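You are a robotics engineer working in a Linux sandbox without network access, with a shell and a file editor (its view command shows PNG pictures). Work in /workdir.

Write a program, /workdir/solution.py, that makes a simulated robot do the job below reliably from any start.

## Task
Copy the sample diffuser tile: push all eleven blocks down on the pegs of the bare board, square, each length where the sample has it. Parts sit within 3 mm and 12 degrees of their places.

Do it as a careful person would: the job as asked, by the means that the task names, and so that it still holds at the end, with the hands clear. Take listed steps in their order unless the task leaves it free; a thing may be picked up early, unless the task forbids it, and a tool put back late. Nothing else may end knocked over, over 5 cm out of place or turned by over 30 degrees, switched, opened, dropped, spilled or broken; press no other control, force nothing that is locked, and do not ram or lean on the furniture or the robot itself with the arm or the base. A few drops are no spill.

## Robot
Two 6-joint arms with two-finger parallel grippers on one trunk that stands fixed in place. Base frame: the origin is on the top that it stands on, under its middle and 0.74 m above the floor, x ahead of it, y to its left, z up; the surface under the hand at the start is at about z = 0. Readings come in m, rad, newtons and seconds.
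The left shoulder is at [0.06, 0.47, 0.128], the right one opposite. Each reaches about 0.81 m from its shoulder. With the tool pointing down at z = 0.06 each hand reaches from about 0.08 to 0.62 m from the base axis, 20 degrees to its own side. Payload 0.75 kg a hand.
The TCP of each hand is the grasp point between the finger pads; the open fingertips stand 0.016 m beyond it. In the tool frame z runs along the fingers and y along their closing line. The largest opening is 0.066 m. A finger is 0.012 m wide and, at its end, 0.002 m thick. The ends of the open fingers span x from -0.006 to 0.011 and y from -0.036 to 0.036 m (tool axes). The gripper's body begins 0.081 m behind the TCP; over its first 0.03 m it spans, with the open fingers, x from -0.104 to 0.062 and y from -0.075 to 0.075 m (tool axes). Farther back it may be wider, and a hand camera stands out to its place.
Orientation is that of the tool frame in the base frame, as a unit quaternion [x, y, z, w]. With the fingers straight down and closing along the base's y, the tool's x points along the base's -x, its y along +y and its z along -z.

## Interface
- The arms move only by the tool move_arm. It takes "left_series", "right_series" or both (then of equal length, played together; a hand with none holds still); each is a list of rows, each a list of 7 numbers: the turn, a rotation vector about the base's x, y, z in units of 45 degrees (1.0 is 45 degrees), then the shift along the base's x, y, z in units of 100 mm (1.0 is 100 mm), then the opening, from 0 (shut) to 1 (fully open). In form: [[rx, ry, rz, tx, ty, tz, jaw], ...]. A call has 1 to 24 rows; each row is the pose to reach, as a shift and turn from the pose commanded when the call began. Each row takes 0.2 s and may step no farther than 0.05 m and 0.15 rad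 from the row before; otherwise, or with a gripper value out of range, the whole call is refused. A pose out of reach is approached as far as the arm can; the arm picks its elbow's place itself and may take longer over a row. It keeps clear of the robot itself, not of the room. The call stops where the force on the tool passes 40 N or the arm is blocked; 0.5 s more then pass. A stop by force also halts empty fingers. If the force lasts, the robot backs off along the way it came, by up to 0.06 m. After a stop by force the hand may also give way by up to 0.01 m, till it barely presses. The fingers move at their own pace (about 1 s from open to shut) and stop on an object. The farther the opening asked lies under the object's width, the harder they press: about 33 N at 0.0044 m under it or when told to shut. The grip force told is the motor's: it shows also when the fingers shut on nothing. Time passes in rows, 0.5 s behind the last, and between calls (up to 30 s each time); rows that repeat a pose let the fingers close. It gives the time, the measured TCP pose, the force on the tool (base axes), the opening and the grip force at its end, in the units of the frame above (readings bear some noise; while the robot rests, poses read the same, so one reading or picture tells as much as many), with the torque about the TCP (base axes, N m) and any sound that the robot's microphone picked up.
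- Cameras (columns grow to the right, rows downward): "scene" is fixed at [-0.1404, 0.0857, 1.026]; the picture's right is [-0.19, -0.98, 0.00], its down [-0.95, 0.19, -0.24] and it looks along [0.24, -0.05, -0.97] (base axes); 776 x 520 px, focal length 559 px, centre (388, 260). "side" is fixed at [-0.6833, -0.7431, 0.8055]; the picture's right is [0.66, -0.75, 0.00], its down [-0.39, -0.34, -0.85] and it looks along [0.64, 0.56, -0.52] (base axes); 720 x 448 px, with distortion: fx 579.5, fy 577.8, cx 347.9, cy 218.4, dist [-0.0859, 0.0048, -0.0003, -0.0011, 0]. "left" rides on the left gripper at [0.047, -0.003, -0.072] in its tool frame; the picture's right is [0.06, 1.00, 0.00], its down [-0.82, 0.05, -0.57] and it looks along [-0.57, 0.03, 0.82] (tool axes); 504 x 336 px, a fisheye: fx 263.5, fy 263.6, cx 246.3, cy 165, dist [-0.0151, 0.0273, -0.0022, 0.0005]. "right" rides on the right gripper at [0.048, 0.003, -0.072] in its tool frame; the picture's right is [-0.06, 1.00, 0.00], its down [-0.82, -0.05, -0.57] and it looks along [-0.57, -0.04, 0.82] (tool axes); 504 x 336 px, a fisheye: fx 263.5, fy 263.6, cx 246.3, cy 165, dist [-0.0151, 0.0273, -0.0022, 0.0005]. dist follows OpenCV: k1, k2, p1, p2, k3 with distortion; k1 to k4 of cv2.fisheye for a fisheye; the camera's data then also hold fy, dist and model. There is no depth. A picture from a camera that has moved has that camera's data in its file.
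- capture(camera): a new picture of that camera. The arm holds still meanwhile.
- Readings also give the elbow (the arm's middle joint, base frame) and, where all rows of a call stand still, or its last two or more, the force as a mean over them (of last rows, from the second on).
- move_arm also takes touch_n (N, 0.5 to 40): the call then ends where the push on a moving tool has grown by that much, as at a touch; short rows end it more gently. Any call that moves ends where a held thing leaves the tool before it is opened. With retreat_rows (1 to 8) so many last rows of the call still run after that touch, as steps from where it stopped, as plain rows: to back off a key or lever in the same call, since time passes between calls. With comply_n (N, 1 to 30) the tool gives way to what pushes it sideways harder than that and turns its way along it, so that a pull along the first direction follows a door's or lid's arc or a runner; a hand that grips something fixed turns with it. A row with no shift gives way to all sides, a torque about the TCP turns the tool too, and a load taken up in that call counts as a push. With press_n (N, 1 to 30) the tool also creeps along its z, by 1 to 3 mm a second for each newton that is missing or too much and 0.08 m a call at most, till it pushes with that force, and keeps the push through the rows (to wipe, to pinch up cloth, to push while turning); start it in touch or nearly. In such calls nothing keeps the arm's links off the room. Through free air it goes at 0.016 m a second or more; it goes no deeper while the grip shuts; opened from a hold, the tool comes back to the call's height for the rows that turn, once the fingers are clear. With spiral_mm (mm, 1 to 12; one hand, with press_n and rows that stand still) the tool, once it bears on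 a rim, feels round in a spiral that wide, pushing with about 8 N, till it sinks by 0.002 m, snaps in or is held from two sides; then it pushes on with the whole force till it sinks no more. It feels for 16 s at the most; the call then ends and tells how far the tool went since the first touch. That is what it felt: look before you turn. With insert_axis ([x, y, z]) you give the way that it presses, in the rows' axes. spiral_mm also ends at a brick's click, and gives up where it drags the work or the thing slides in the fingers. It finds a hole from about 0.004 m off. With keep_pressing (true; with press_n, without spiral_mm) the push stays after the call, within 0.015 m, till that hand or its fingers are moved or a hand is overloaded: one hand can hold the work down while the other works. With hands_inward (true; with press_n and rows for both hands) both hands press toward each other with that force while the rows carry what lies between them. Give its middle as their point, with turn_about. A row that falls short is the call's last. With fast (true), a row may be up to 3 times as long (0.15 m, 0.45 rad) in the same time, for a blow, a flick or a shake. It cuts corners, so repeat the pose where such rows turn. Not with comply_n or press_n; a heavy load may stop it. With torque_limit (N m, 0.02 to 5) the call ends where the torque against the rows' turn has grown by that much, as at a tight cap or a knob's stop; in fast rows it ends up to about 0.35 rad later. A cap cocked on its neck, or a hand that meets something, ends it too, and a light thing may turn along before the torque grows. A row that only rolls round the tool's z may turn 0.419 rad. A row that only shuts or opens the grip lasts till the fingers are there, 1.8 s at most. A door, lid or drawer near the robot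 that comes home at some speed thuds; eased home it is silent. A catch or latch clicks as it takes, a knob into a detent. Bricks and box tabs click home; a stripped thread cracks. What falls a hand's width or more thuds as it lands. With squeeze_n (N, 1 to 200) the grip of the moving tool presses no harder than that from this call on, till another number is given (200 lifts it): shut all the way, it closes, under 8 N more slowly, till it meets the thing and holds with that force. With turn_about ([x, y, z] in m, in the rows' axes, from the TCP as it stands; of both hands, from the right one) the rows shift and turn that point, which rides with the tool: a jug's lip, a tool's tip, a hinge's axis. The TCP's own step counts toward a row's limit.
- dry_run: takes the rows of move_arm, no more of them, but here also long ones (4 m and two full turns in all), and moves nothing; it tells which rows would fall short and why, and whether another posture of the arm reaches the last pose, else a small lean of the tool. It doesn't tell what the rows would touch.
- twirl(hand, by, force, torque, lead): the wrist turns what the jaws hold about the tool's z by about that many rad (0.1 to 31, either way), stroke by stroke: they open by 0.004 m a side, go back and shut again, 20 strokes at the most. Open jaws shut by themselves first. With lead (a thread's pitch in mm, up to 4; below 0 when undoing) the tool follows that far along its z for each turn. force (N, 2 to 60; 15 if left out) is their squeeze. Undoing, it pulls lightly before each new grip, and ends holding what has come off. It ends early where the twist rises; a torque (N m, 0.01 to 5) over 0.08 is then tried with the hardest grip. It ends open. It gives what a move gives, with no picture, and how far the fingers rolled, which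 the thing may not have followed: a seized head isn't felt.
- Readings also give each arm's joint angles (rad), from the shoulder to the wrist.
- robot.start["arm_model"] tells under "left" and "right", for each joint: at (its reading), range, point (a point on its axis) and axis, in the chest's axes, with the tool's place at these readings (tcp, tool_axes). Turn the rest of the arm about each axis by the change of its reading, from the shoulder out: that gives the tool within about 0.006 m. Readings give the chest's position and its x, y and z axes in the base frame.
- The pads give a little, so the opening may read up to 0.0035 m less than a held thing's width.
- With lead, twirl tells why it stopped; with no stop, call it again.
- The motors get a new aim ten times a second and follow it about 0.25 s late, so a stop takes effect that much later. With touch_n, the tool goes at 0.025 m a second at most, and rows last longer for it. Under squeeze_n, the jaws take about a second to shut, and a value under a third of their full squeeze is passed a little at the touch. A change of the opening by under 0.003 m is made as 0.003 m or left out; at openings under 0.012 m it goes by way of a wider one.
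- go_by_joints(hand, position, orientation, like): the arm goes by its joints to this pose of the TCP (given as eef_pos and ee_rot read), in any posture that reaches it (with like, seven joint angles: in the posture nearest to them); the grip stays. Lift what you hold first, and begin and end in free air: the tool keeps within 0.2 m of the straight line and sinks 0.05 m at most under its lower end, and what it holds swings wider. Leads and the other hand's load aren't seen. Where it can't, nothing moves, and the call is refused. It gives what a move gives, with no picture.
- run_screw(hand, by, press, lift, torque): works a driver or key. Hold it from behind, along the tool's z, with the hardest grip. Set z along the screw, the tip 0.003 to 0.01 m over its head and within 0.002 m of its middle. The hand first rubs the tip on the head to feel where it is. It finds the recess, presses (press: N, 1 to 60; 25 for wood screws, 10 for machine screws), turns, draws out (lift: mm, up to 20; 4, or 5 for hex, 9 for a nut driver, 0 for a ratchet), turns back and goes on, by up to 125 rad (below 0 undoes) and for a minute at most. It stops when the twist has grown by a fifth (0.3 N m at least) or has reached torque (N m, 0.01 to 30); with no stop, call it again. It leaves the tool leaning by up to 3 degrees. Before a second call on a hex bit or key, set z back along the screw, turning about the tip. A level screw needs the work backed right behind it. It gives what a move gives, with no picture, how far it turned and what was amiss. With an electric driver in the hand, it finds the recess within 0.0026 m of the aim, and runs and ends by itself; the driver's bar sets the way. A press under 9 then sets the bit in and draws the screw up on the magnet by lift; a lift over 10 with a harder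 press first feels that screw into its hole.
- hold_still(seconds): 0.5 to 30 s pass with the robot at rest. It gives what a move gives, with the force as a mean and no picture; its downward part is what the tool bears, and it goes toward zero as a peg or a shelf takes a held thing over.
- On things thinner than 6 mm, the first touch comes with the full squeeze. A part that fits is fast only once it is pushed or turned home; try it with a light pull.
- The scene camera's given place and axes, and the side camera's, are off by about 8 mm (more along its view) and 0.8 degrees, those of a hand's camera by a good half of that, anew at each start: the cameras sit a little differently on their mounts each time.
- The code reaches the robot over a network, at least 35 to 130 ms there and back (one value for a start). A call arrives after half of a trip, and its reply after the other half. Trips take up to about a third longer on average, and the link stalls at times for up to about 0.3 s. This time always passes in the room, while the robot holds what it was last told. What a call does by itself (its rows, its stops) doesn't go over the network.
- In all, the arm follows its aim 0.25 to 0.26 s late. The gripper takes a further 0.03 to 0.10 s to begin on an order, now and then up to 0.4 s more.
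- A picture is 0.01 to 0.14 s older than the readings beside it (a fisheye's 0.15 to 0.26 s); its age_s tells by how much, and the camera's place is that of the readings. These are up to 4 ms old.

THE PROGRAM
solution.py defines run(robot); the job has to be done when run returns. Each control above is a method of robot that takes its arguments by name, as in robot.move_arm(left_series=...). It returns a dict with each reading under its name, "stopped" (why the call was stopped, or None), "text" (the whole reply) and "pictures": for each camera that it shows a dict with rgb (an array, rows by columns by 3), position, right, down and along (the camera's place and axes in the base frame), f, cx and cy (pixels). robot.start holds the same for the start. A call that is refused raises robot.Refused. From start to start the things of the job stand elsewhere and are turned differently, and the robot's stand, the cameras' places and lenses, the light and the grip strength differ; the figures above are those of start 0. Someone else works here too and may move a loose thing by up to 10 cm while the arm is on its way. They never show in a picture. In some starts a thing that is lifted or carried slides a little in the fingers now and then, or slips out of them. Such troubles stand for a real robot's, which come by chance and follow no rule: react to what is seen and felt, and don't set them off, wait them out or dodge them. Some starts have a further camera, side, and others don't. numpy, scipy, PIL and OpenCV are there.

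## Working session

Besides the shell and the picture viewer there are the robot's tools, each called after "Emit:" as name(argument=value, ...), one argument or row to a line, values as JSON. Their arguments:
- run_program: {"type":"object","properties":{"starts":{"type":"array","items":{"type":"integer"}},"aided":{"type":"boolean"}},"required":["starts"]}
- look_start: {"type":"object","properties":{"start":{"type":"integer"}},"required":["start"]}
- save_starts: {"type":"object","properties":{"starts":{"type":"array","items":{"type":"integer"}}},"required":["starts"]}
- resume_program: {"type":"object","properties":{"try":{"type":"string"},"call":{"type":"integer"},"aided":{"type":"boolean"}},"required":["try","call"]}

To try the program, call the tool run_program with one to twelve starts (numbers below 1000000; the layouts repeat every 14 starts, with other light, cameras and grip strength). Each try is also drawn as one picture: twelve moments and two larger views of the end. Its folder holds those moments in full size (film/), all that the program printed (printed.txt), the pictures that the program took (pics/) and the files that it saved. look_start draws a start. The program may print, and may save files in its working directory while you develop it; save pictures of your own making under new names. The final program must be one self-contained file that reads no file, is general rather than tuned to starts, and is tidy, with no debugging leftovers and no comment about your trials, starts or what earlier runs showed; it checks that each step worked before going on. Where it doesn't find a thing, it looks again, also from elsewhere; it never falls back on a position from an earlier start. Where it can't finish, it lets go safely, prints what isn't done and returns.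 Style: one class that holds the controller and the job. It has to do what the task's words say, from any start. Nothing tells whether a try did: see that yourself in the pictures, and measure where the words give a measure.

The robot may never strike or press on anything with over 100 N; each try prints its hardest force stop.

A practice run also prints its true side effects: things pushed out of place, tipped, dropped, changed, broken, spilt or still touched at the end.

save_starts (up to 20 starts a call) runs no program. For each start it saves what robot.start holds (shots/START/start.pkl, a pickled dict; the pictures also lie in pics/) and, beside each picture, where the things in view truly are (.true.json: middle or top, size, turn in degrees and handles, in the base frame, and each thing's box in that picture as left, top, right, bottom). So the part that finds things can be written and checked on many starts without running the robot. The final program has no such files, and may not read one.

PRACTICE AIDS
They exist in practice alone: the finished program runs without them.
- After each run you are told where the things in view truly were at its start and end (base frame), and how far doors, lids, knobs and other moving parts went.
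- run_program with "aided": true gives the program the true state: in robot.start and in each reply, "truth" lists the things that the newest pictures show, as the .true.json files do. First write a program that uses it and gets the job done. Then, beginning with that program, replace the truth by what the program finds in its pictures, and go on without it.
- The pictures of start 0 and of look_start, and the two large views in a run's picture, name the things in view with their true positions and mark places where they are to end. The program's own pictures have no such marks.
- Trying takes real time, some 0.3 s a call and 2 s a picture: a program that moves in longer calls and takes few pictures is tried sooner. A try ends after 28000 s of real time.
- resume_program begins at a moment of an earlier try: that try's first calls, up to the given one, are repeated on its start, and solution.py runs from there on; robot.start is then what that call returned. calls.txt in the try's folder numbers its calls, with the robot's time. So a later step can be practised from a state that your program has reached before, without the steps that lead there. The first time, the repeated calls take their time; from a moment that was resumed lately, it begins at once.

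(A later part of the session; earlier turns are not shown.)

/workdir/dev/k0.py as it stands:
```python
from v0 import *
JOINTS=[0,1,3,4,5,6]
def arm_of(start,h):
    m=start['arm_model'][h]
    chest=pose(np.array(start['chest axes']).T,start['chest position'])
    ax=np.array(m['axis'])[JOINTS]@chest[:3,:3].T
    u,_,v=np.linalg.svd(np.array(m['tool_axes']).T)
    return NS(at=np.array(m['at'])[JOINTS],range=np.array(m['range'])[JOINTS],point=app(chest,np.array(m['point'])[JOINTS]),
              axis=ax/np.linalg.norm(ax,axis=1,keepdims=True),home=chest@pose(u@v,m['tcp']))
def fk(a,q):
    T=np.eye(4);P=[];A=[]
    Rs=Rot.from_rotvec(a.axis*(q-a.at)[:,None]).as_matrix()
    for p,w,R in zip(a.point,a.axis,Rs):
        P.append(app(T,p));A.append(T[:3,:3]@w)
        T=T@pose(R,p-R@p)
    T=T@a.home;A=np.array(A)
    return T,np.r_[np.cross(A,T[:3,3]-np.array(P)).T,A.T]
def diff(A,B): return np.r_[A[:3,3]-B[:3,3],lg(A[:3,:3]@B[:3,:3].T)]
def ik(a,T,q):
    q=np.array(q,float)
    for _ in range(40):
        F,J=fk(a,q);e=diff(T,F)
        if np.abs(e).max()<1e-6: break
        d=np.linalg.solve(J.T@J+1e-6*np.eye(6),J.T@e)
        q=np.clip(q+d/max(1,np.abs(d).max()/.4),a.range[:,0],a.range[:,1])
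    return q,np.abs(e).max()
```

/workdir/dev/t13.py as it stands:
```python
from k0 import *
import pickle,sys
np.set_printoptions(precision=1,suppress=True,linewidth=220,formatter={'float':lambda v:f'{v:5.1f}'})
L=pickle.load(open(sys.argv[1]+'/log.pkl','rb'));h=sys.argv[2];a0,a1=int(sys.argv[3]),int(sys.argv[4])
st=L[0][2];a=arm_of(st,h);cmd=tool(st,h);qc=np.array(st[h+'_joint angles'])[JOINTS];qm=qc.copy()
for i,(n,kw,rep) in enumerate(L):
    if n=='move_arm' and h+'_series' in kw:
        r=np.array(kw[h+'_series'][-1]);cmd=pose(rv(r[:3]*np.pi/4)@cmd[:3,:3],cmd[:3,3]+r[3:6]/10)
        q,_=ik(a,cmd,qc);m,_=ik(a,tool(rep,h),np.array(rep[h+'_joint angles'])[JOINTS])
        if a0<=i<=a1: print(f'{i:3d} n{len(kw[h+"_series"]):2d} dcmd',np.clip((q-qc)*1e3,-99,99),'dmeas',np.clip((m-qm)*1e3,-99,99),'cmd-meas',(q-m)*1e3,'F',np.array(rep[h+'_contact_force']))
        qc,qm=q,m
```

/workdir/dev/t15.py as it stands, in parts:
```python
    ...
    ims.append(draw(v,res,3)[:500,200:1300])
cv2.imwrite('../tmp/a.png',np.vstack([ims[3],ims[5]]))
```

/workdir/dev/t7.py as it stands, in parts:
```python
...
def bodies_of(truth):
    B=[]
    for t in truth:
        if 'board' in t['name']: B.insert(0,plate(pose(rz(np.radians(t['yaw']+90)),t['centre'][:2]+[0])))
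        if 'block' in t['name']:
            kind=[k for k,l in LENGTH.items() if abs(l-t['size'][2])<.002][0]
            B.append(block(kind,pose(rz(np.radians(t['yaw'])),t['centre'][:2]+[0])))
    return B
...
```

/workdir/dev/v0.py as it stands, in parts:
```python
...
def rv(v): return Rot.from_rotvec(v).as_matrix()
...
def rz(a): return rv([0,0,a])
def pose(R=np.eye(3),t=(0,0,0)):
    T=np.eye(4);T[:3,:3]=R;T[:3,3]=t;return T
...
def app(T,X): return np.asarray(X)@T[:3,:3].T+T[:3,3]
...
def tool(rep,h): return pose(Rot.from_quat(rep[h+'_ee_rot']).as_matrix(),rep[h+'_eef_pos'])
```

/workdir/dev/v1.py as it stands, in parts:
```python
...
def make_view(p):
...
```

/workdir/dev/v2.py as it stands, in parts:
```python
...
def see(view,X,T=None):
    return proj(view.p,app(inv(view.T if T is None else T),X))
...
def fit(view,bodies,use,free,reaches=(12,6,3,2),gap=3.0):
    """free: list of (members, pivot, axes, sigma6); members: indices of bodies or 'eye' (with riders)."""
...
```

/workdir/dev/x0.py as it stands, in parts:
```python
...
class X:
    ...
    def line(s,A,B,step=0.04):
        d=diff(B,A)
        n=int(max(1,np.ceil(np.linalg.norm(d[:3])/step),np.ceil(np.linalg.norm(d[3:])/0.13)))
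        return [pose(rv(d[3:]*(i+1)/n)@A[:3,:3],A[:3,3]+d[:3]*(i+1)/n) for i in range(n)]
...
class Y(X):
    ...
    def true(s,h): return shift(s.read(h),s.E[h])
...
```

Emit:
run_program(
  starts=[15],
  aided=true,
)

```text
start 15: the program ran to its end; ended at 225 s after 338 calls; force stops 0; side effects: none; picture: runs/011_start15/film.png
truly, at the start (base frame, m): pegged diffuser board middle [0.159, -0.03, 0.015], turned -79.0 degrees; medium diffuser block middle [-0.033, 0.087, 0.028], turned -63.0 degrees; short diffuser block middle [0.164, -0.324, 0.015], turned -87.0 degrees; long diffuser block middle [0.177, -0.219, 0.04], turned -110.0 degrees; short diffuser block middle [0.044, 0.186, 0.015], turned -78.0 degrees; short diffuser block middle [0.235, -0.308, 0.015], turned -94.0 degrees; extra long diffuser block middle [0.143, 0.123, 0.053], turned -77.0 degrees; long diffuser block middle [0.163, 0.215, 0.04], turned -113.0 degrees; long diffuser block middle [0.025, -0.155, 0.04], turned -63.0 degrees; short diffuser block middle [0.295, 0.224, 0.015], turned -78.0 degrees; extra long diffuser block middle [0.337, -0.122, 0.053], turned -61.0 degrees; medium diffuser block middle [0.085, -0.231, 0.028], turned -122.0 degrees; sample diffuser tile middle [0.402, 0.076, 0.062], turned -82.0 degrees; sample sign middle [0.395, -0.314, 0.107], turned -57.0 degrees; offcuts carton middle [0.5, 0.408, 0.06], turned -86.0 degrees
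truly, at the end (base frame, m): pegged diffuser board middle [0.157, -0.036, 0.015], turned -80.0 degrees; medium diffuser block middle [-0.033, 0.087, 0.028], turned -63.0 degrees; short diffuser block middle [0.164, -0.324, 0.015], turned -87.0 degrees; long diffuser block middle [0.177, -0.219, 0.04], turned -110.0 degrees; short diffuser block middle [0.116, -0.024, 0.033], turned -80.0 degrees; short diffuser block middle [0.235, -0.308, 0.015], turned -94.0 degrees; extra long diffuser block middle [0.153, -0.018, 0.071], turned -80.0 degrees; long diffuser block middle [0.163, 0.215, 0.04], turned -113.0 degrees; long diffuser block middle [0.025, -0.155, 0.04], turned -63.0 degrees; short diffuser block middle [0.295, 0.224, 0.015], turned -78.0 degrees; extra long diffuser block middle [0.337, -0.122, 0.053], turned -61.0 degrees; medium diffuser block middle [0.085, -0.231, 0.028], turned -122.0 degrees; sample sign middle [0.395, -0.314, 0.107], turned -57.0 degrees; sample diffuser tile middle [0.402, 0.076, 0.062], turned -82.0 degrees
7   1.21 102.07]
   287 c rel [-0.34  3.02 11.98] tilt [0.03 0.26] yaw -0.0 F [ 0.8  2.  12.5] inh [  1.13   1.2  102.05]
   289 c rel [-0.41  2.9  12.05] tilt [0.12 0.29] yaw 0.0 F [ 0.6  2.4 14.5] inh [  1.18   1.38 102.03]
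aim [-2.53 -0.15]
   292  rel [-1.92 -0.38 20.27] tilt [-0.13 -0.37] yaw -0.1 F [ 1.9 -5.   0.7] inh [  1.14   1.37 102.03]
   294  rel [-1.87 -0.06 13.96] tilt [-0.2  -0.07] yaw 0.1 F [ 1.8 -5.6  0.9] inh [  1.09   1.34 102.02]
   296  rel [-1.93 -1.25 13.46] tilt [-0.12  0.31] yaw 0.0 F [ 1.  -3.2  0. ] inh [  1.15   1.34 102.03]
   298 c rel [-1.84 -1.38 12.02] tilt [-0.25  0.43] yaw -0.0 F [-0.4 -4.2  2. ] inh [  1.08   1.37 102.02]
   300 c rel [-1.78 -1.59 12.04] tilt [-0.16  0.8 ] yaw -0.0 F [ 0.3 -1.8  6.4] inh [  1.09   1.35 102.01]
aim [ 0.02 -1.44]
   303  rel [-0.5  -0.75 18.04] tilt [ 0.02 -0.55] yaw -0.2 F [ 1.2 -4.4 -0.3] inh [  1.07   1.39 102.02]
   305  rel [-0.25 -0.36 15.13] tilt [ 0.06 -0.42] yaw -0.2 F [ 0.8 -5.6  0.8] inh [  1.11   1.38 102.02]
   307  rel [ 0.26 -1.62 12.24] tilt [-0.07  0.19] yaw 0.4 F [ 1.2 -4.7 -0.2] inh [  1.09   1.38 102.01]
   309 c rel [ 0.33 -1.27 11.75] tilt [-0.08  0.4 ] yaw 0.4 F [-0.5 -2.7  1.8] inh [  1.06   1.36 102.01]
   311 c rel [ 0.36 -1.2  11.69] tilt [-0.04  0.76] yaw 0.5 F [-0.4 -1.1  5.8] inh [  1.08   1.36 102.01]
aim [ 1.28 -2.77]
   314  rel [ 2.21 -2.98 21.45] tilt [ 0.03 -0.42] yaw 0.1 F [ 0.3 -3.5 -1. ] inh [  1.23   1.32 102.01]
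   316  rel [ 3.86 -1.9  14.84] tilt [-0.28 -0.34] yaw 0.3 F [ 1.4 -5.1 -0.1] inh [  1.28   1.3  102.  ]
   318  rel [ 3.08 -2.31 12.96] tilt [-0.15 -0.02] yaw 0.3 F [ 1.3 -4.1 -0.8] inh [  1.26   1.31 102.  ]
   320 c rel [ 2.86 -2.08 12.08] tilt [-0.2   0.36] yaw 0.3 F [ 0.6 -3.1  1.9] inh [  1.26   1.32 102.01]
   322 c rel [ 2.91 -2.8  12.2 ] tilt [-0.21  0.51] yaw 0.2 F [ 1.3 -3.7  4.7] inh [  1.23   1.33 102.  ]
aim [ 0.36 -1.53]
   325  rel [-0.98 -2.41 23.72] tilt [0.29 0.52] yaw -0.5 F [ 0.1 -2.1 -0.7] inh [  1.05   1.35 102.02]
   327  rel [-0.02 -0.6  10.84] tilt [-0.   -1.09] yaw -0.0 F [-1.2  2.5  0. ] inh [  1.05   1.32 102.01]
   329  rel [ 0.26 -0.05  4.84] tilt [-0.05 -0.4 ] yaw -0.0 F [ 0.7 -5.4 -1. ] inh [  1.04   1.35 102.  ]
   331 c rel [ 0.37 -0.09  2.34] tilt [-0.03 -0.28] yaw -0.0 F [ 0.4 -3.3  0. ] inh [  1.08   1.36 102.  ]
   333 c rel [ 0.48 -0.07  0.08] tilt [-0.06 -0.04] yaw -0.0 F [ 0.  -4.4  0.9] inh [  1.07   1.35 102.01]
  look 337 E [-4.3   7.34  3.15 -0.92  2.66 -1.96] {0: (154, 157), 11: (89, 93)} 0.25
```

```bash
cd /workdir/runs/011_start15; grep -v servo printed.txt | grep -E ' c rel|grip|spiral|mount|inhand|^[0-9]' | cut -c1-130
```

```text
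mount [-6.75  0.11  2.47] 0.73659694
grip 0.0351 33.3 [-0.7, 0.2, 3.8]
inhand change [[-0.76  0.09  1.12  0.37 -0.29  0.27]] bottom in tool [ 1.63  0.06 27.23]
   29 c rel [-2.75 -4.62 11.79] tilt [-0.21  0.19] yaw 0.2 F [0.2 2.3 4.3] inh [ 1.65 -0.08 27.33]
   31 c rel [-2.85 -5.07 11.85] tilt [-0.2   0.35] yaw 0.2 F [ 0.3  2.7 10.7] inh [ 1.67 -0.03 27.22]
   40 c rel [ 3.36  4.18 11.99] tilt [-0.13 -0.14] yaw -0.1 F [-0.1  3.9  7.9] inh [ 1.65 -0.04 27.21]
   42 c rel [ 3.45  3.48 11.99] tilt [0.11 0.31] yaw -0.1 F [ 0.6  3.7 13.5] inh [ 1.72 -0.06 27.13]
   51 c rel [ 0.38  3.19 11.89] tilt [-0.24  0.07] yaw -0.1 F [1.  3.6 5.2] inh [ 1.7  -0.1  27.08]
   53 c rel [ 0.32  2.31 11.82] tilt [-0.18  0.64] yaw -0.2 F [ 0.1  2.7 11.9] inh [ 1.73 -0.13 27.07]
   62 c rel [ 1.58 -2.58 11.86] tilt [0.04 0.06] yaw 0.1 F [ 0.2  1.2 11.9] inh [ 1.7  -0.05 27.06]
   64 c rel [ 1.56 -2.88 11.91] tilt [0.08 0.39] yaw 0.1 F [-0.2  2.1 15.4] inh [ 1.72 -0.02 27.  ]
   73 c rel [-2.9  -1.5  11.76] tilt [0.07 0.14] yaw -0.3 F [-0.4  2.4  5.5] inh [ 1.67 -0.07 27.16]
   75 c rel [-2.9  -2.09 11.73] tilt [0.11 0.65] yaw -0.3 F [-1.1  2.6 10. ] inh [ 1.68 -0.12 27.17]
   84 c rel [ 0.09 -1.4  11.47] tilt [-0.   -0.16] yaw -0.1 F [-0.2  2.7  6.1] inh [ 1.68 -0.02 27.04]
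   86 c rel [ 0.4  -1.6  11.66] tilt [0.11 0.  ] yaw -0.3 F [ 0.1  2.2 11.1] inh [ 1.7   0.02 27.  ]
   95 c rel [-2.85 -2.63 12.84] tilt [0.12 0.64] yaw 0.1 F [-0.9 -0.7  0.8] inh [ 1.67  0.05 26.97]
   97 c rel [-2.79 -2.87 11.85] tilt [0.15 0.71] yaw 0.1 F [0.  1.6 8.4] inh [ 1.66  0.04 27.01]
   106 c rel [-0.14  2.42 11.81] tilt [-0.01  0.37] yaw 0.0 F [ 0.1  1.4 11.3] inh [ 1.67 -0.   26.97]
   108 c rel [ 0.13  2.12 11.77] tilt [0.01 0.93] yaw -0.0 F [-0.1 -4.1  6.3] inh [ 1.67 -0.03 26.98]
   117 c rel [ 3.75  1.44 12.14] tilt [-0.12  0.16] yaw 0.0 F [-0.2  2.6  4. ] inh [ 1.7   0.18 26.82]
   119 c rel [ 3.78  0.81 12.14] tilt [-0.12  0.4 ] yaw -0.0 F [-0.5  3.9  8.4] inh [ 1.72  0.19 26.8 ]
   128 c rel [-0.13  0.46  7.42] tilt [0.17 0.02] yaw -0.1 F [-0.2 -0.4  0.9] inh [ 1.68  0.03 26.98]
   130 c rel [-0.14  0.51  4.27] tilt [0.29 0.32] yaw -0.0 F [ 0.1 -0.8  0.8] inh [ 1.71 -0.05 27.09]
   139 c rel [-0.14 -0.55 10.74] tilt [0.03 0.26] yaw -0.2 F [0.6 1.9 6.5] inh [ 1.68  0.1  26.88]
   141 c rel [ 0.19 -0.38 10.68] tilt [-0.02  0.29] yaw -0.3 F [0.8 0.4 8.7] inh [ 1.68  0.21 26.82]
   150 c rel [-4.58 -3.48 12.03] tilt [0.12 0.72] yaw -0.3 F [-0.9  1.2  6.3] inh [ 1.68  0.28 26.78]
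   152 c rel [-4.42 -3.77 12.09] tilt [0.13 0.91] yaw -0.3 F [ 0.1  2.2 10.6] inh [ 1.69  0.31 26.76]
   161 c rel [ 4.51 -0.37 12.12] tilt [-0.05  0.18] yaw 0.0 F [ 0.2  1.1 12.6] inh [ 1.74  0.29 26.68]
   163 c rel [ 4.64 -0.56 12.19] tilt [0.22 0.26] yaw 0.1 F [ 0.6  2.  14.8] inh [ 1.81  0.4  26.57]
   172 c rel [-2.46 -2.69 12.01] tilt [0.05 0.17] yaw 0.0 F [-0.2  3.4  5.4] inh [ 1.8   0.34 26.61]
   174 c rel [-2.46 -3.89 12.1 ] tilt [0.09 0.48] yaw 0.0 F [0.2 4.2 8.4] inh [ 1.8   0.36 26.59]
182 STOPPED stopped in row 4 (left hand): it sank and bears again, or is held from two sides; the commanded pose is now the measur
182 ['the left tool went since the first touch: [0.0001, 0.0007, -0.0114]']
   183 spiral rel [ 0.93 -0.15 -0.33] tilt [-0.7   0.23] yaw 1.2 F [-0.5  0.3  0.2] inh [ 1.4   0.5  26.12]
grip 0.035 33.0 [-0.4, 0.4, 1.7]
inhand change [[-0.42 -0.1   1.27  0.29  0.05  0.06]] bottom in tool [  1.36   0.59 102.2 ]
   210 c rel [ 2.83  0.03 12.13] tilt [-0.24  0.4 ] yaw 0.1 F [ 0.1 -3.6  2.3] inh [  1.33   0.66 102.18]
   212 c rel [ 2.8  -0.28 12.17] tilt [-0.2   0.58] yaw 0.1 F [ 0.1 -2.6  5.6] inh [  1.36   0.66 102.2 ]
   221 c rel [ 0.92 -0.37 10.83] tilt [0.16 0.24] yaw -0.1 F [0.  1.2 2.8] inh [  1.39   0.68 102.17]
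   223 c rel [ 0.86 -0.45 10.87] tilt [0.24 0.23] yaw -0.1 F [-0.1  0.5  8.5] inh [  1.45   0.71 102.17]
   232 c rel [ 0.29 -2.11 12.07] tilt [-0.01 -0.11] yaw -0.2 F [ 0.7 -1.1  9.6] inh [  1.3    0.79 102.16]
   234 c rel [ 0.36 -2.23 12.09] tilt [-0.12  0.13] yaw -0.2 F [-0.3  0.2 12.6] inh [  1.23   0.82 102.14]
   243 c rel [ 0.53 -0.18  7.93] tilt [-0.02 -0.08] yaw 0.3 F [ 0.3 -0.5  1. ] inh [  1.19   0.79 102.13]
   245 c rel [ 0.57 -0.2   4.33] tilt [-0.01 -0.05] yaw 0.3 F [-0.4 -0.2  0.5] inh [  1.23   0.83 102.15]
   254 c rel [-1.88 -0.28 12.07] tilt [-0.03  0.3 ] yaw -0.2 F [ 0.4 -0.2 10.3] inh [  1.16   0.79 102.18]
   256 c rel [-1.88 -0.36 12.1 ] tilt [-0.06  0.29] yaw -0.2 F [ 0.7  1.1 12.3] inh [  1.12   1.24 102.08]
   265 c rel [ 4.64  0.55 12.14] tilt [-0.21  0.3 ] yaw -0.1 F [ 0.6 -2.1  5.7] inh [  1.38   1.24 102.05]
   267 c rel [ 4.68  0.39 12.24] tilt [-0.2  0.6] yaw -0.1 F [-0.2 -1.4  8.1] inh [  1.39   1.25 102.04]
   276 c rel [ 2.8  -2.51 12.17] tilt [-0.38  0.48] yaw 0.2 F [ 0.  -3.8  1.5] inh [  1.4    1.24 102.05]
   278 c rel [ 2.78 -2.56 12.3 ] tilt [-0.44  0.78] yaw 0.2 F [ 0.6 -2.3  5.3] inh [  1.41   1.27 102.03]
   287 c rel [-0.34  3.02 11.98] tilt [0.03 0.26] yaw -0.0 F [ 0.8  2.  12.5] inh [  1.13   1.2  102.05]
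   289 c rel [-0.41  2.9  12.05] tilt [0.12 0.29] yaw 0.0 F [ 0.6  2.4 14.5] inh [  1.18   1.38 102.03]
   298 c rel [-1.84 -1.38 12.02] tilt [-0.25  0.43] yaw -0.0 F [-0.4 -4.2  2. ] inh [  1.08   1.37 102.02]
   300 c rel [-1.78 -1.59 12.04] tilt [-0.16  0.8 ] yaw -0.0 F [ 0.3 -1.8  6.4] inh [  1.09   1.35 102.01]
   309 c rel [ 0.33 -1.27 11.75] tilt [-0.08  0.4 ] yaw 0.4 F [-0.5 -2.7  1.8] inh [  1.06   1.36 102.01]
   311 c rel [ 0.36 -1.2  11.69] tilt [-0.04  0.76] yaw 0.5 F [-0.4 -1.1  5.8] inh [  1.08   1.36 102.01]
   320 c rel [ 2.86 -2.08 12.08] tilt [-0.2   0.36] yaw 0.3 F [ 0.6 -3.1  1.9] inh [  1.26   1.32 102.01]
   322 c rel [ 2.91 -2.8  12.2 ] tilt [-0.21  0.51] yaw 0.2 F [ 1.3 -3.7  4.7] inh [  1.23   1.33 102.  ]
   331 c rel [ 0.37 -0.09  2.34] tilt [-0.03 -0.28] yaw -0.0 F [ 0.4 -3.3  0. ] inh [  1.08   1.36 102.  ]
   333 c rel [ 0.48 -0.07  0.08] tilt [-0.06 -0.04] yaw -0.0 F [ 0.  -4.4  0.9] inh [  1.07   1.35 102.01]
```

```bash
cd /workdir/dev; cat > t16.py <<'EOF'
from k0 import *
import pickle,sys
L=pickle.load(open(sys.argv[1]+'/log.pkl','rb'));h=sys.argv[2];a0,a1=int(sys.argv[3]),int(sys.argv[4])
st=L[0][2];a=arm_of(st,h);cmd=tool(st,h);qc=np.array(st[h+'_joint angles'])[JOINTS];qm=qc.copy();D=[]
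for i,(n,kw,rep) in enumerate(L):
    if n=='move_arm' and h+'_series' in kw:
        r=np.array(kw[h+'_series'][-1]);cmd=pose(rv(r[:3]*np.pi/4)@cmd[:3,:3],cmd[:3,3]+r[3:6]/10)
        if rep['stopped']: cmd=tool(rep,h)
        q,_=ik(a,cmd,qc);m,_=ik(a,tool(rep,h),np.array(rep[h+'_joint angles'])[JOINTS])
        if a0<=i<=a1: D.append(np.r_[(q-qc)*1e3,(m-qm)*1e3,(q-m)*1e3,rep[h+'_contact_force'][2],m*1e3])
        qc,qm=q,m
D=np.array(D);im=np.full((900,1500,3),255,np.uint8)
for j in range(6):
    ox,oy=250+500*(j%3),225+450*(j//3);c=np.median(D[:,12+j])
    for t in range(-20,21,10):
        cv2.line(im,(ox-240,oy-t*9),(ox+240,oy-t*9),(210,)*3);cv2.line(im,(ox+t*9,oy-215),(ox+t*9,oy+215),(210,)*3)
    cv2.putText(im,f'joint {j}: x=moved, y=cmd-meas{-c:+.0f} (10 mrad grid)',(ox-240,oy-200),0,.5,0)
    for d in D:
        cv2.circle(im,(int(ox+np.clip(d[6+j],-26,26)*9),int(oy-(d[12+j]-c)*9)),3,(0,0,255) if d[18]>2.5 else (200,0,0),-1)
cv2.imwrite('../tmp/a.png',im)
EOF
python3 t16.py ../runs/011_start15 left 23 176; cp ../tmp/a.png ../tmp/b.png; python3 t13.py ../runs/011_start15 left 290 333
```

```text
290 n 2 dcmd [  5.8  14.9 -99.0  -4.2  91.7   2.0] dmeas [  1.9  23.6 -74.6  -0.9  67.0   1.0] cmd-meas [  0.6  17.3 -76.4  10.6  72.5  -1.3] F [ -0.1   3.8  -1.0]
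291 n 2 dcmd [  3.8 -22.6  32.4  -1.2 -21.3   3.2] dmeas [  3.2  -1.0  14.5  -1.8 -17.4   2.2] cmd-meas [  1.2  -4.3 -58.5  11.2  68.6  -0.4] F [  1.9  -5.0   0.7]
293 n 2 dcmd [ -0.5  -9.4  27.7   4.1 -26.7   4.4] dmeas [  1.1  -4.2  23.9  -1.7 -25.5   6.5] cmd-meas [ -0.4  -9.4 -54.6  17.0  67.4  -2.5] F [  1.8  -5.6   0.9]
295 n 2 dcmd [ -6.1   0.4   1.6   3.3  -6.4 -11.9] dmeas [ -0.5  -0.2   2.0   2.3  -5.7  -2.5] cmd-meas [ -6.1  -8.8 -55.0  18.0  66.7 -11.9] F [  1.0  -3.2   0.0]
297 n 2 dcmd [ -0.0   1.0  15.0  -0.0 -16.0   0.6] dmeas [  0.7  -5.8  14.4  -1.7 -14.7   1.5] cmd-meas [ -6.8  -2.0 -54.4  19.7  65.4 -12.8] F [ -0.4  -4.2   2.0]
299 n 2 dcmd [ -0.0   1.1  11.6  -0.0 -12.7   0.4] dmeas [ -0.1  -3.1   5.1   0.2  -6.0   0.1] cmd-meas [ -6.7   2.2 -47.9  19.4  58.7 -12.4] F [  0.3  -1.8   6.4]
301 n 2 dcmd [ -6.6  37.9 -99.0   2.7  99.0 -10.0] dmeas [ -0.2  20.3 -86.6   5.0  86.3 -12.5] cmd-meas [-13.1  19.8 -76.7  17.1  74.5 -10.0] F [ -0.6   3.6  -2.2]
302 n 2 dcmd [ -6.3 -23.6  49.6  -3.8 -33.0  11.5] dmeas [ -4.5  -0.4  34.1  -0.2 -31.8   3.1] cmd-meas [-14.9  -3.4 -61.2  13.6  73.2  -1.6] F [  1.2  -4.4  -0.3]
304 n 2 dcmd [ -0.0 -10.1  25.3  -1.4 -24.8   2.7] dmeas [ -1.2  -0.7   9.8  -0.0  -9.2  -0.7] cmd-meas [-13.7 -12.8 -45.7  12.2  57.6   1.8] F [  0.8  -5.6   0.8]
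306 n 2 dcmd [  1.5  -3.6  12.2  -2.3 -16.2   4.3] dmeas [ -0.0  -5.6  19.5  -1.4 -23.8   9.3] cmd-meas [-12.3 -10.8 -53.1  11.3  65.1  -3.1] F [  1.2  -4.7  -0.2]
308 n 2 dcmd [ -0.0   1.1  14.9  -0.0 -16.0   0.6] dmeas [  0.4  -6.5  12.6  -1.7 -12.2   1.1] cmd-meas [-12.7  -3.2 -50.7  12.9  61.3  -3.6] F [ -0.5  -2.7   1.8]
310 n 2 dcmd [ -0.0   1.1  11.6  -0.0 -12.6   0.5] dmeas [ -0.6  -5.0   8.3   2.4  -9.1   1.4] cmd-meas [-12.1   2.9 -47.4  10.5  57.8  -4.5] F [ -0.4  -1.1   5.8]
312 n 2 dcmd [ -4.5  43.5 -99.0  -0.9  99.0 -20.7] dmeas [ -3.4  25.2 -86.6  -1.0  80.8 -17.1] cmd-meas [-13.2  21.1 -84.0  10.7  80.4  -8.0] F [ -2.5   5.1  -1.5]
313 n 2 dcmd [  6.4 -22.9  35.3   3.7 -21.2  12.1] dmeas [ -0.5   0.4  11.7  -0.0 -11.9   6.1] cmd-meas [ -6.2  -2.2 -60.3  14.3  71.1  -2.0] F [  0.3  -3.5  -1.0]
315 n 2 dcmd [  2.2  -9.7  28.0  -5.5 -26.1   4.8] dmeas [  1.3  -4.6  29.5  -8.0 -27.3   3.6] cmd-meas [ -5.3  -7.2 -61.8  16.9  72.2  -0.8] F [  1.4  -5.1  -0.1]
317 n 2 dcmd [  0.6  -2.9  12.8   5.4 -13.5 -11.8] dmeas [ -0.8  -1.3   8.5   4.3 -10.9  -0.7] cmd-meas [ -4.0  -8.7 -57.5  18.0  69.5 -11.9] F [  1.3  -4.1  -0.8]
319 n 2 dcmd [ -0.0   0.9  15.2  -0.0 -16.1   0.6] dmeas [  0.1  -7.7  15.6   0.4 -13.8   0.7] cmd-meas [ -4.1  -0.1 -57.8  17.6  67.3 -11.9] F [  0.6  -3.1   1.9]
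321 n 2 dcmd [ -0.0   0.9  11.8  -0.0 -12.7   0.5] dmeas [  0.6  -4.8   8.1  -1.6  -9.4   1.2] cmd-meas [ -4.7   5.6 -54.1  19.2  63.9 -12.6] F [  1.3  -3.7   4.7]
323 n 2 dcmd [  2.4   8.6 -99.0   4.3  93.4  -5.5] dmeas [  3.0   1.4 -74.7   3.8  81.6  -1.7] cmd-meas [ -5.4  12.8 -80.2  19.7  75.7 -16.3] F [  0.0   2.5  -2.3]
324 n 2 dcmd [ -4.8  -1.8  56.6   0.3 -42.6  -4.2] dmeas [ -1.2  -1.5  36.6   8.2 -38.8 -11.8] cmd-meas [ -9.0  12.5 -60.3  11.8  72.0  -8.7] F [  0.1  -2.1  -0.7]
326 n 2 dcmd [  4.5  28.5   4.7  -6.6  -9.8  13.1] dmeas [  0.9  22.9   4.7  -5.7  -5.7  10.2] cmd-meas [ -5.4  18.0 -60.3  10.8  67.9  -5.8] F [ -1.2   2.5   0.0]
328 n 2 dcmd [ -7.6 -31.1  29.0   0.4 -25.4  -0.9] dmeas [ -0.5  -6.0  29.9   0.3 -29.9  -1.2] cmd-meas [-12.5  -7.1 -61.2  11.0  72.3  -5.4] F [  0.7  -5.4  -1.0]
330 n 2 dcmd [ -0.0   1.3  14.5  -0.0 -15.8   0.6] dmeas [ -0.2  -1.0  10.1   0.2 -13.1   0.3] cmd-meas [-12.2  -4.8 -56.7  10.7  69.6  -5.1] F [  0.4  -3.3   0.0]
332 n 2 dcmd [ -0.0   1.3  11.3  -0.0 -12.5   0.5] dmeas [  0.3  -1.8  11.1  -1.8 -13.4   1.1] cmd-meas [-12.5  -1.7 -56.6  12.5  70.5  -5.7] F [  0.0  -4.4   0.9]
```

View /workdir/tmp/b.png

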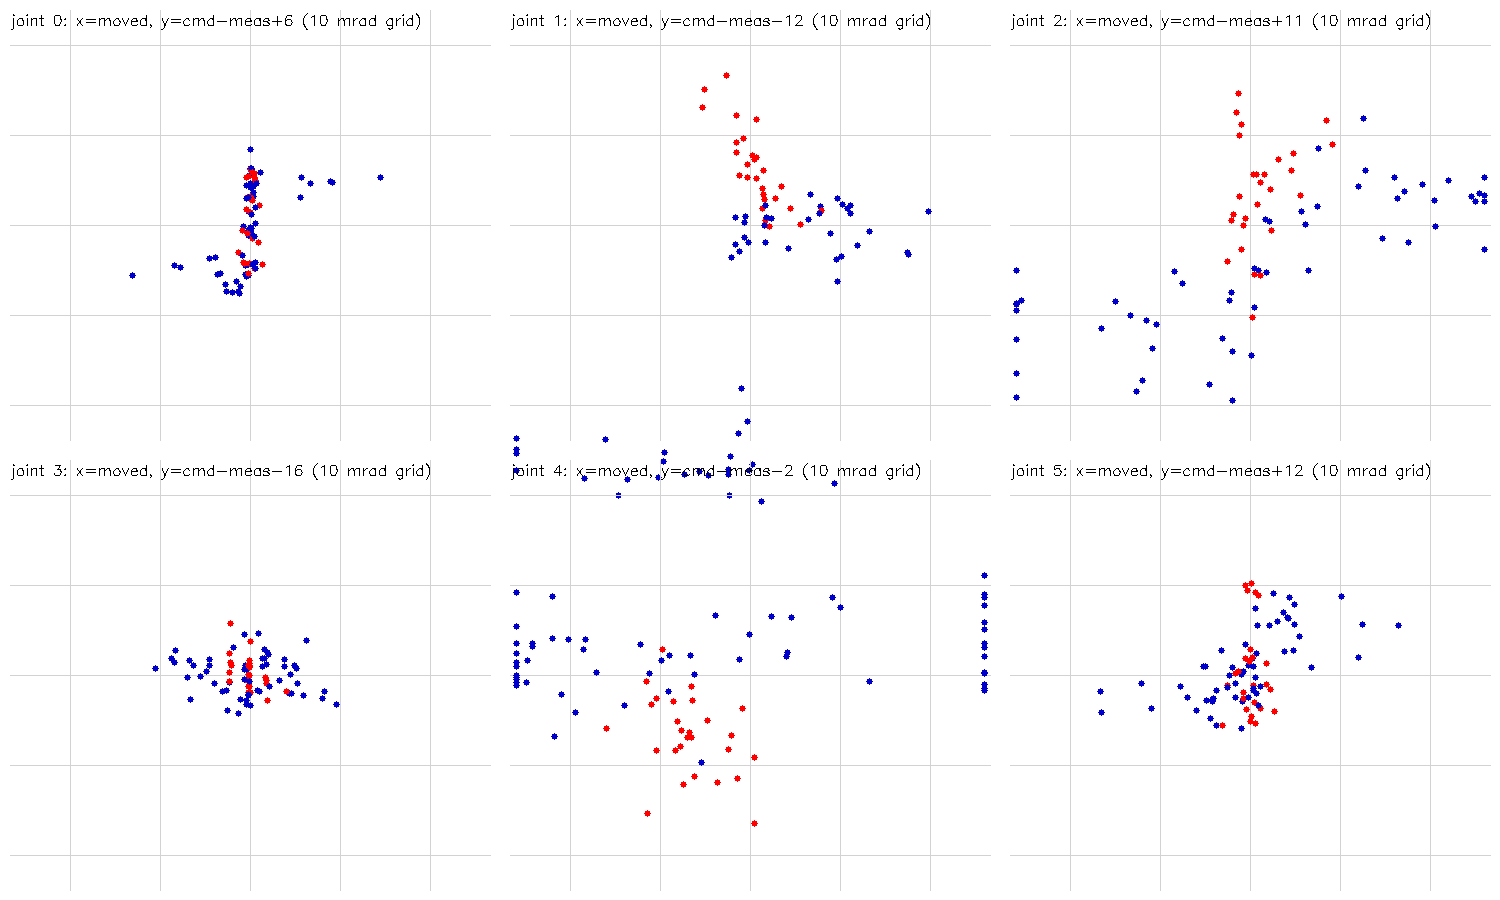

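```bash
cd /workdir/dev; cat > t17.py <<'EOF'
from v3 import *
from k0 import *
import pickle,json
np.set_printoptions(precision=3,suppress=True,linewidth=200)
A=[]
for s in range(54):
    st=pickle.load(open(f'../shots/{s}/start.pkl','rb'))
    A.append(np.r_[st['left_eef_pos'],st['right_eef_pos'],st['left_ee_rot'],st['right_ee_rot']])
    if s<14:
        t={x['name']:x for x in json.load(open(f'../shots/{s}/pics/000_scene.true.json'))['things']}
        print(s,A[-1][:6],*[(t[k]['centre'][:2],t[k]['yaw']) for k in('sample diffuser tile','sample sign','offcuts carton') if k in t])
A=np.array(A);print(A.min(0),A.max(0),sep='\n')
a=arm_of(st,'left');print(a.range.T,a.at,a.axis,a.point,sep='\n')
L=pickle.load(open('../runs/011_start15/log.pkl','rb'))
for i in [i for i in range(len(L)) if L[i][0]=='capture'][::22]:
    p=L[i][2]['pictures']['left'];print(i,make_view(p).white,p['rgb'][300:330,10:40].mean((0,1)))
print(L[5][2]['left_ee_rot'],L[5][2]['left_eef_pos'],L[5][2]['left_joint angles']) if 'left_ee_rot' in L[5][2] else print(L[4][2]['left_ee_rot'],L[4][2]['left_eef_pos'],L[4][2]['left_joint angles'])
print([float(x) for x in p['position']],[float(x) for x in p['right']])
EOF
python3 t17.py; cd ..; python3 -c "
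import cv2,numpy as np
a=cv2.imread('shots/16/pics/000_scene.png');b=cv2.imread('shots/44/pics/000_scene.png');c=cv2.imread('shots/2/pics/000_side.png')
cv2.imwrite('tmp/a.png',np.hstack([cv2.resize(x,None,fx=3,fy=3,interpolation=cv2.INTER_CUBIC) for x in (a[0:230,370:620],c[30:260,300:550])]))"
```

```text
0 [ 0.298  0.19   0.298  0.339 -0.089  0.211] ([0.391, -0.04], -83.0) ([0.441, -0.312], -100.0) ([0.5, 0.408], -86.0)
1 [ 0.318  0.155  0.242  0.34  -0.09   0.243] ([0.402, 0.076], -82.0) ([0.395, -0.314], -57.0) ([0.5, 0.408], -86.0)
2 [ 0.277  0.315  0.34   0.395 -0.47   0.202] ([0.377, 0.121], -101.0) ([0.49, -0.141], -103.0) ([0.5, 0.458], -86.0)
3 [ 0.4    0.249  0.212  0.349 -0.042  0.213] ([0.4, 0.008], -126.0) ([0.393, -0.321], -109.0) ([0.5, 0.408], -86.0)
4 [ 0.375  0.183  0.211  0.333 -0.114  0.252] ([0.362, 0.056], -81.0) ([0.49, -0.238], -61.0) ([0.5, 0.408], -86.0)
5 [ 0.343  0.239  0.251  0.271 -0.096  0.26 ] ([0.428, 0.094], -56.0) ([0.456, -0.253], -79.0) ([0.5, 0.408], -86.0)
6 [ 0.338  0.101  0.211  0.365 -0.202  0.212] ([0.407, 0.076], -54.0) ([0.402, -0.324], -88.0) ([0.5, 0.408], -86.0)
7 [ 0.327  0.133  0.261  0.324 -0.138  0.248] ([0.417, 0.072], -58.0) ([0.453, -0.326], -99.0) ([0.5, 0.408], -86.0)
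8 [ 0.353  0.223  0.212  0.343 -0.075  0.21 ] ([0.425, 0.0], -68.0) ([0.346, -0.262], -92.0) ([0.5, 0.408], -86.0)
9 [ 0.351  0.226  0.212  0.329 -0.127  0.211] ([0.386, 0.011], -65.0) ([0.484, -0.237], -90.0) ([0.5, 0.408], -86.0)
10 [ 0.37   0.194  0.212  0.329 -0.124  0.211] ([0.342, -0.032], -88.0) ([0.4, -0.275], -103.0) ([0.5, 0.408], -86.0)
11 [ 0.303  0.289  0.305  0.347 -0.054  0.21 ] ([0.422, 0.076], -69.0) ([0.393, -0.313], -128.0) ([0.5, 0.408], -86.0)
12 [ 0.29   0.204  0.275  0.286 -0.011  0.209] ([0.446, 0.011], -60.0) ([0.41, -0.275], -92.0) ([0.5, 0.408], -86.0)
13 [ 0.308  0.283  0.286  0.347 -0.056  0.21 ] ([0.368, 0.039], -107.0) ([0.411, -0.281], -65.0) ([0.5, 0.458], -86.0)
[ 0.277  0.081  0.211  0.271 -0.47   0.2    0.     1.     0.    -0.01  -0.005  1.    -0.015 -0.01 ]
[ 0.417  0.485  0.34   0.395  0.003  0.26   0.004  1.     0.009 -0.005 -0.002  1.    -0.001 -0.003]
[[-3.054 -1.815  0.035 -3.054 -1.833 -3.054]
 [ 3.054  1.222  3.107  3.054  2.199  3.054]]
[0.619 0.093 1.509 0.    1.56  0.615]
[[ 0.     0.    -1.   ]
 [ 0.581  0.814  0.   ]
 [ 0.581  0.814  0.   ]
 [-0.814  0.58   0.031]
 [ 0.581  0.814  0.   ]
 [ 0.016 -0.012  1.   ]]
[[0.06  0.47  0.08 ]
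 [0.06  0.47  0.128]
 [0.131 0.42  0.421]
 [0.294 0.303 0.415]
 [0.375 0.245 0.412]
 [0.373 0.247 0.307]]
5 [-0.026 -0.004  4.954] [20.189 18.821 15.792]
56 [-0.026 -0.005  5.028] [21.596 20.541 18.011]
104 [-0.027 -0.004  5.05 ] [21.744 20.699 18.307]
152 [-0.026 -0.004  5.023] [20.474 19.314 16.944]
206 [-0.027 -0.004  5.085] [25.26  24.294 21.48 ]
254 [-0.027 -0.004  5.066] [24.618 23.501 21.247]
303 [-0.027 -0.004  5.028] [23.217 22.216 19.738]
[0.0, 1.0, -0.005, 0.004] [0.2003, 0.2971, 0.2661] [0.888, -0.45, 0.0, 1.881, 0.0, 1.698, 0.888]
[0.1119, -0.0311, 0.2026] [-0.2724, 0.9622, -0.0006]
```

View /workdir/tmp/a.png

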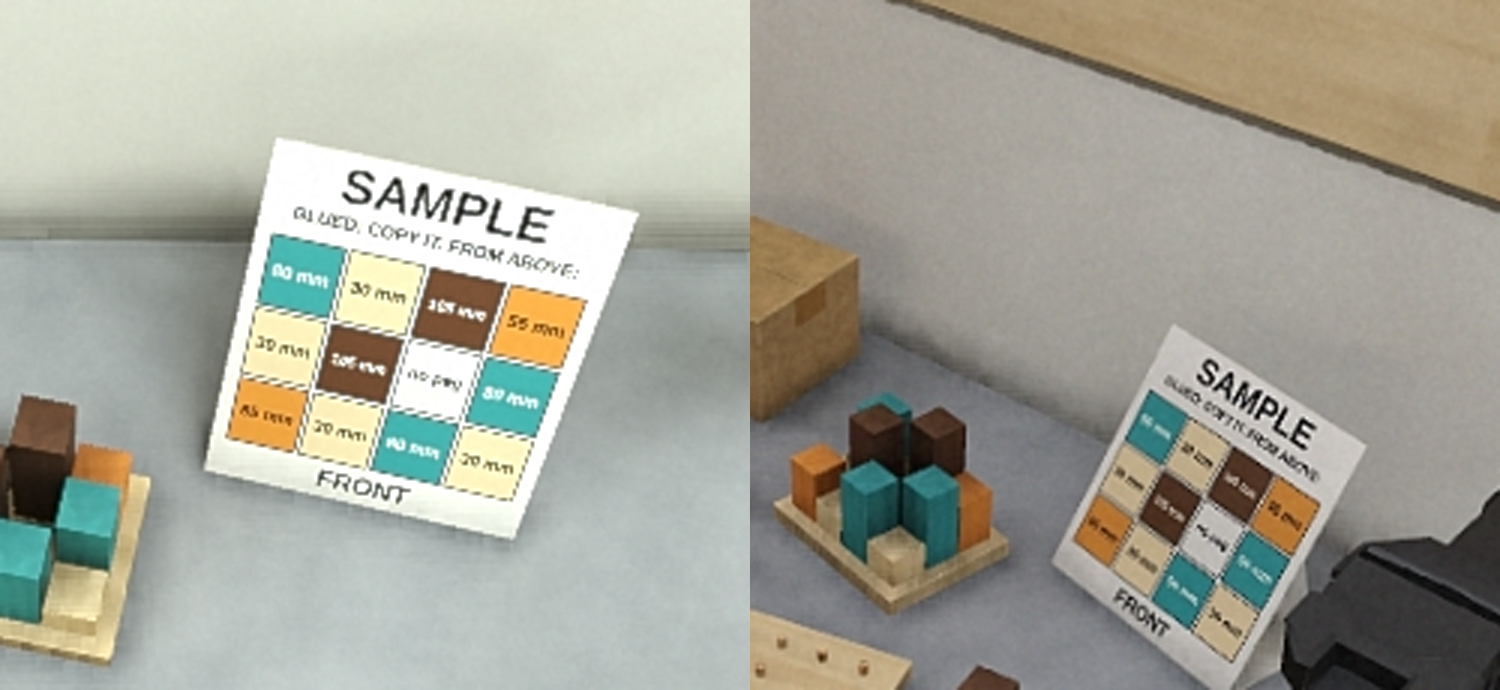

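```bash
cd /workdir/dev; cat > t18.py <<'EOF'
from v3 import *
from t7 import bodies_of
import pickle,json
from scipy.optimize import least_squares
np.set_printoptions(precision=3,suppress=True,linewidth=200)
st=pickle.load(open('../shots/16/start.pkl','rb'))
B=bodies_of(json.load(open('../shots/16/pics/000_scene.true.json'))['things'])
v=make_view(st['pictures']['scene'])
fit(v,B,list(range(len(B))),[(['eye'],v.T[:3,3],np.eye(3),np.r_[[.015]*3,[.02]*3])],reaches=(20,12,6,3,2))
S=pose(rz(np.radians(-103+90)),(.49,-.141,0))
px=lambda a:(np.array(a)+.5)/3-.5+[370,0]
for pts in ([(277,138),(638,213),(515,540),(205,470)],[(275,233),(588,300),(515,502),(226,438)]):
    def f(x): return (see(v,app(S,[(x[0],x[4],x[1]),(x[0],-x[4],x[1]),(x[2],-x[4],x[3]),(x[2],x[4],x[3])]))-px(pts)).ravel()
    if pts[0][0]==277:
        r=least_squares(lambda x:f([*x,.11]),[0,.2,-.07,0]);print(r.x,r.fun);top,bot=r.x[:2],r.x[2:]
    else:
        r=least_squares(lambda x:f([*(bot+x[0]*(top-bot)),*(bot+x[1]*(top-bot)),x[2]]),[.7,.1,.1]);print(r.x,bot+r.x[0]*(top-bot),bot+r.x[1]*(top-bot),r.fun)
EOF
python3 t18.py
```

```text
[ 0.045  0.212 -0.081  0.015] [ 0.187 -0.343 -0.063  0.368 -0.098  0.082 -0.512 -0.231]
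[0.752 0.121 0.1  ] [0.014 0.163] [-0.066  0.038] [-0.63  -0.352 -0.166  0.15  -0.699  0.035 -0.017 -0.292]
```

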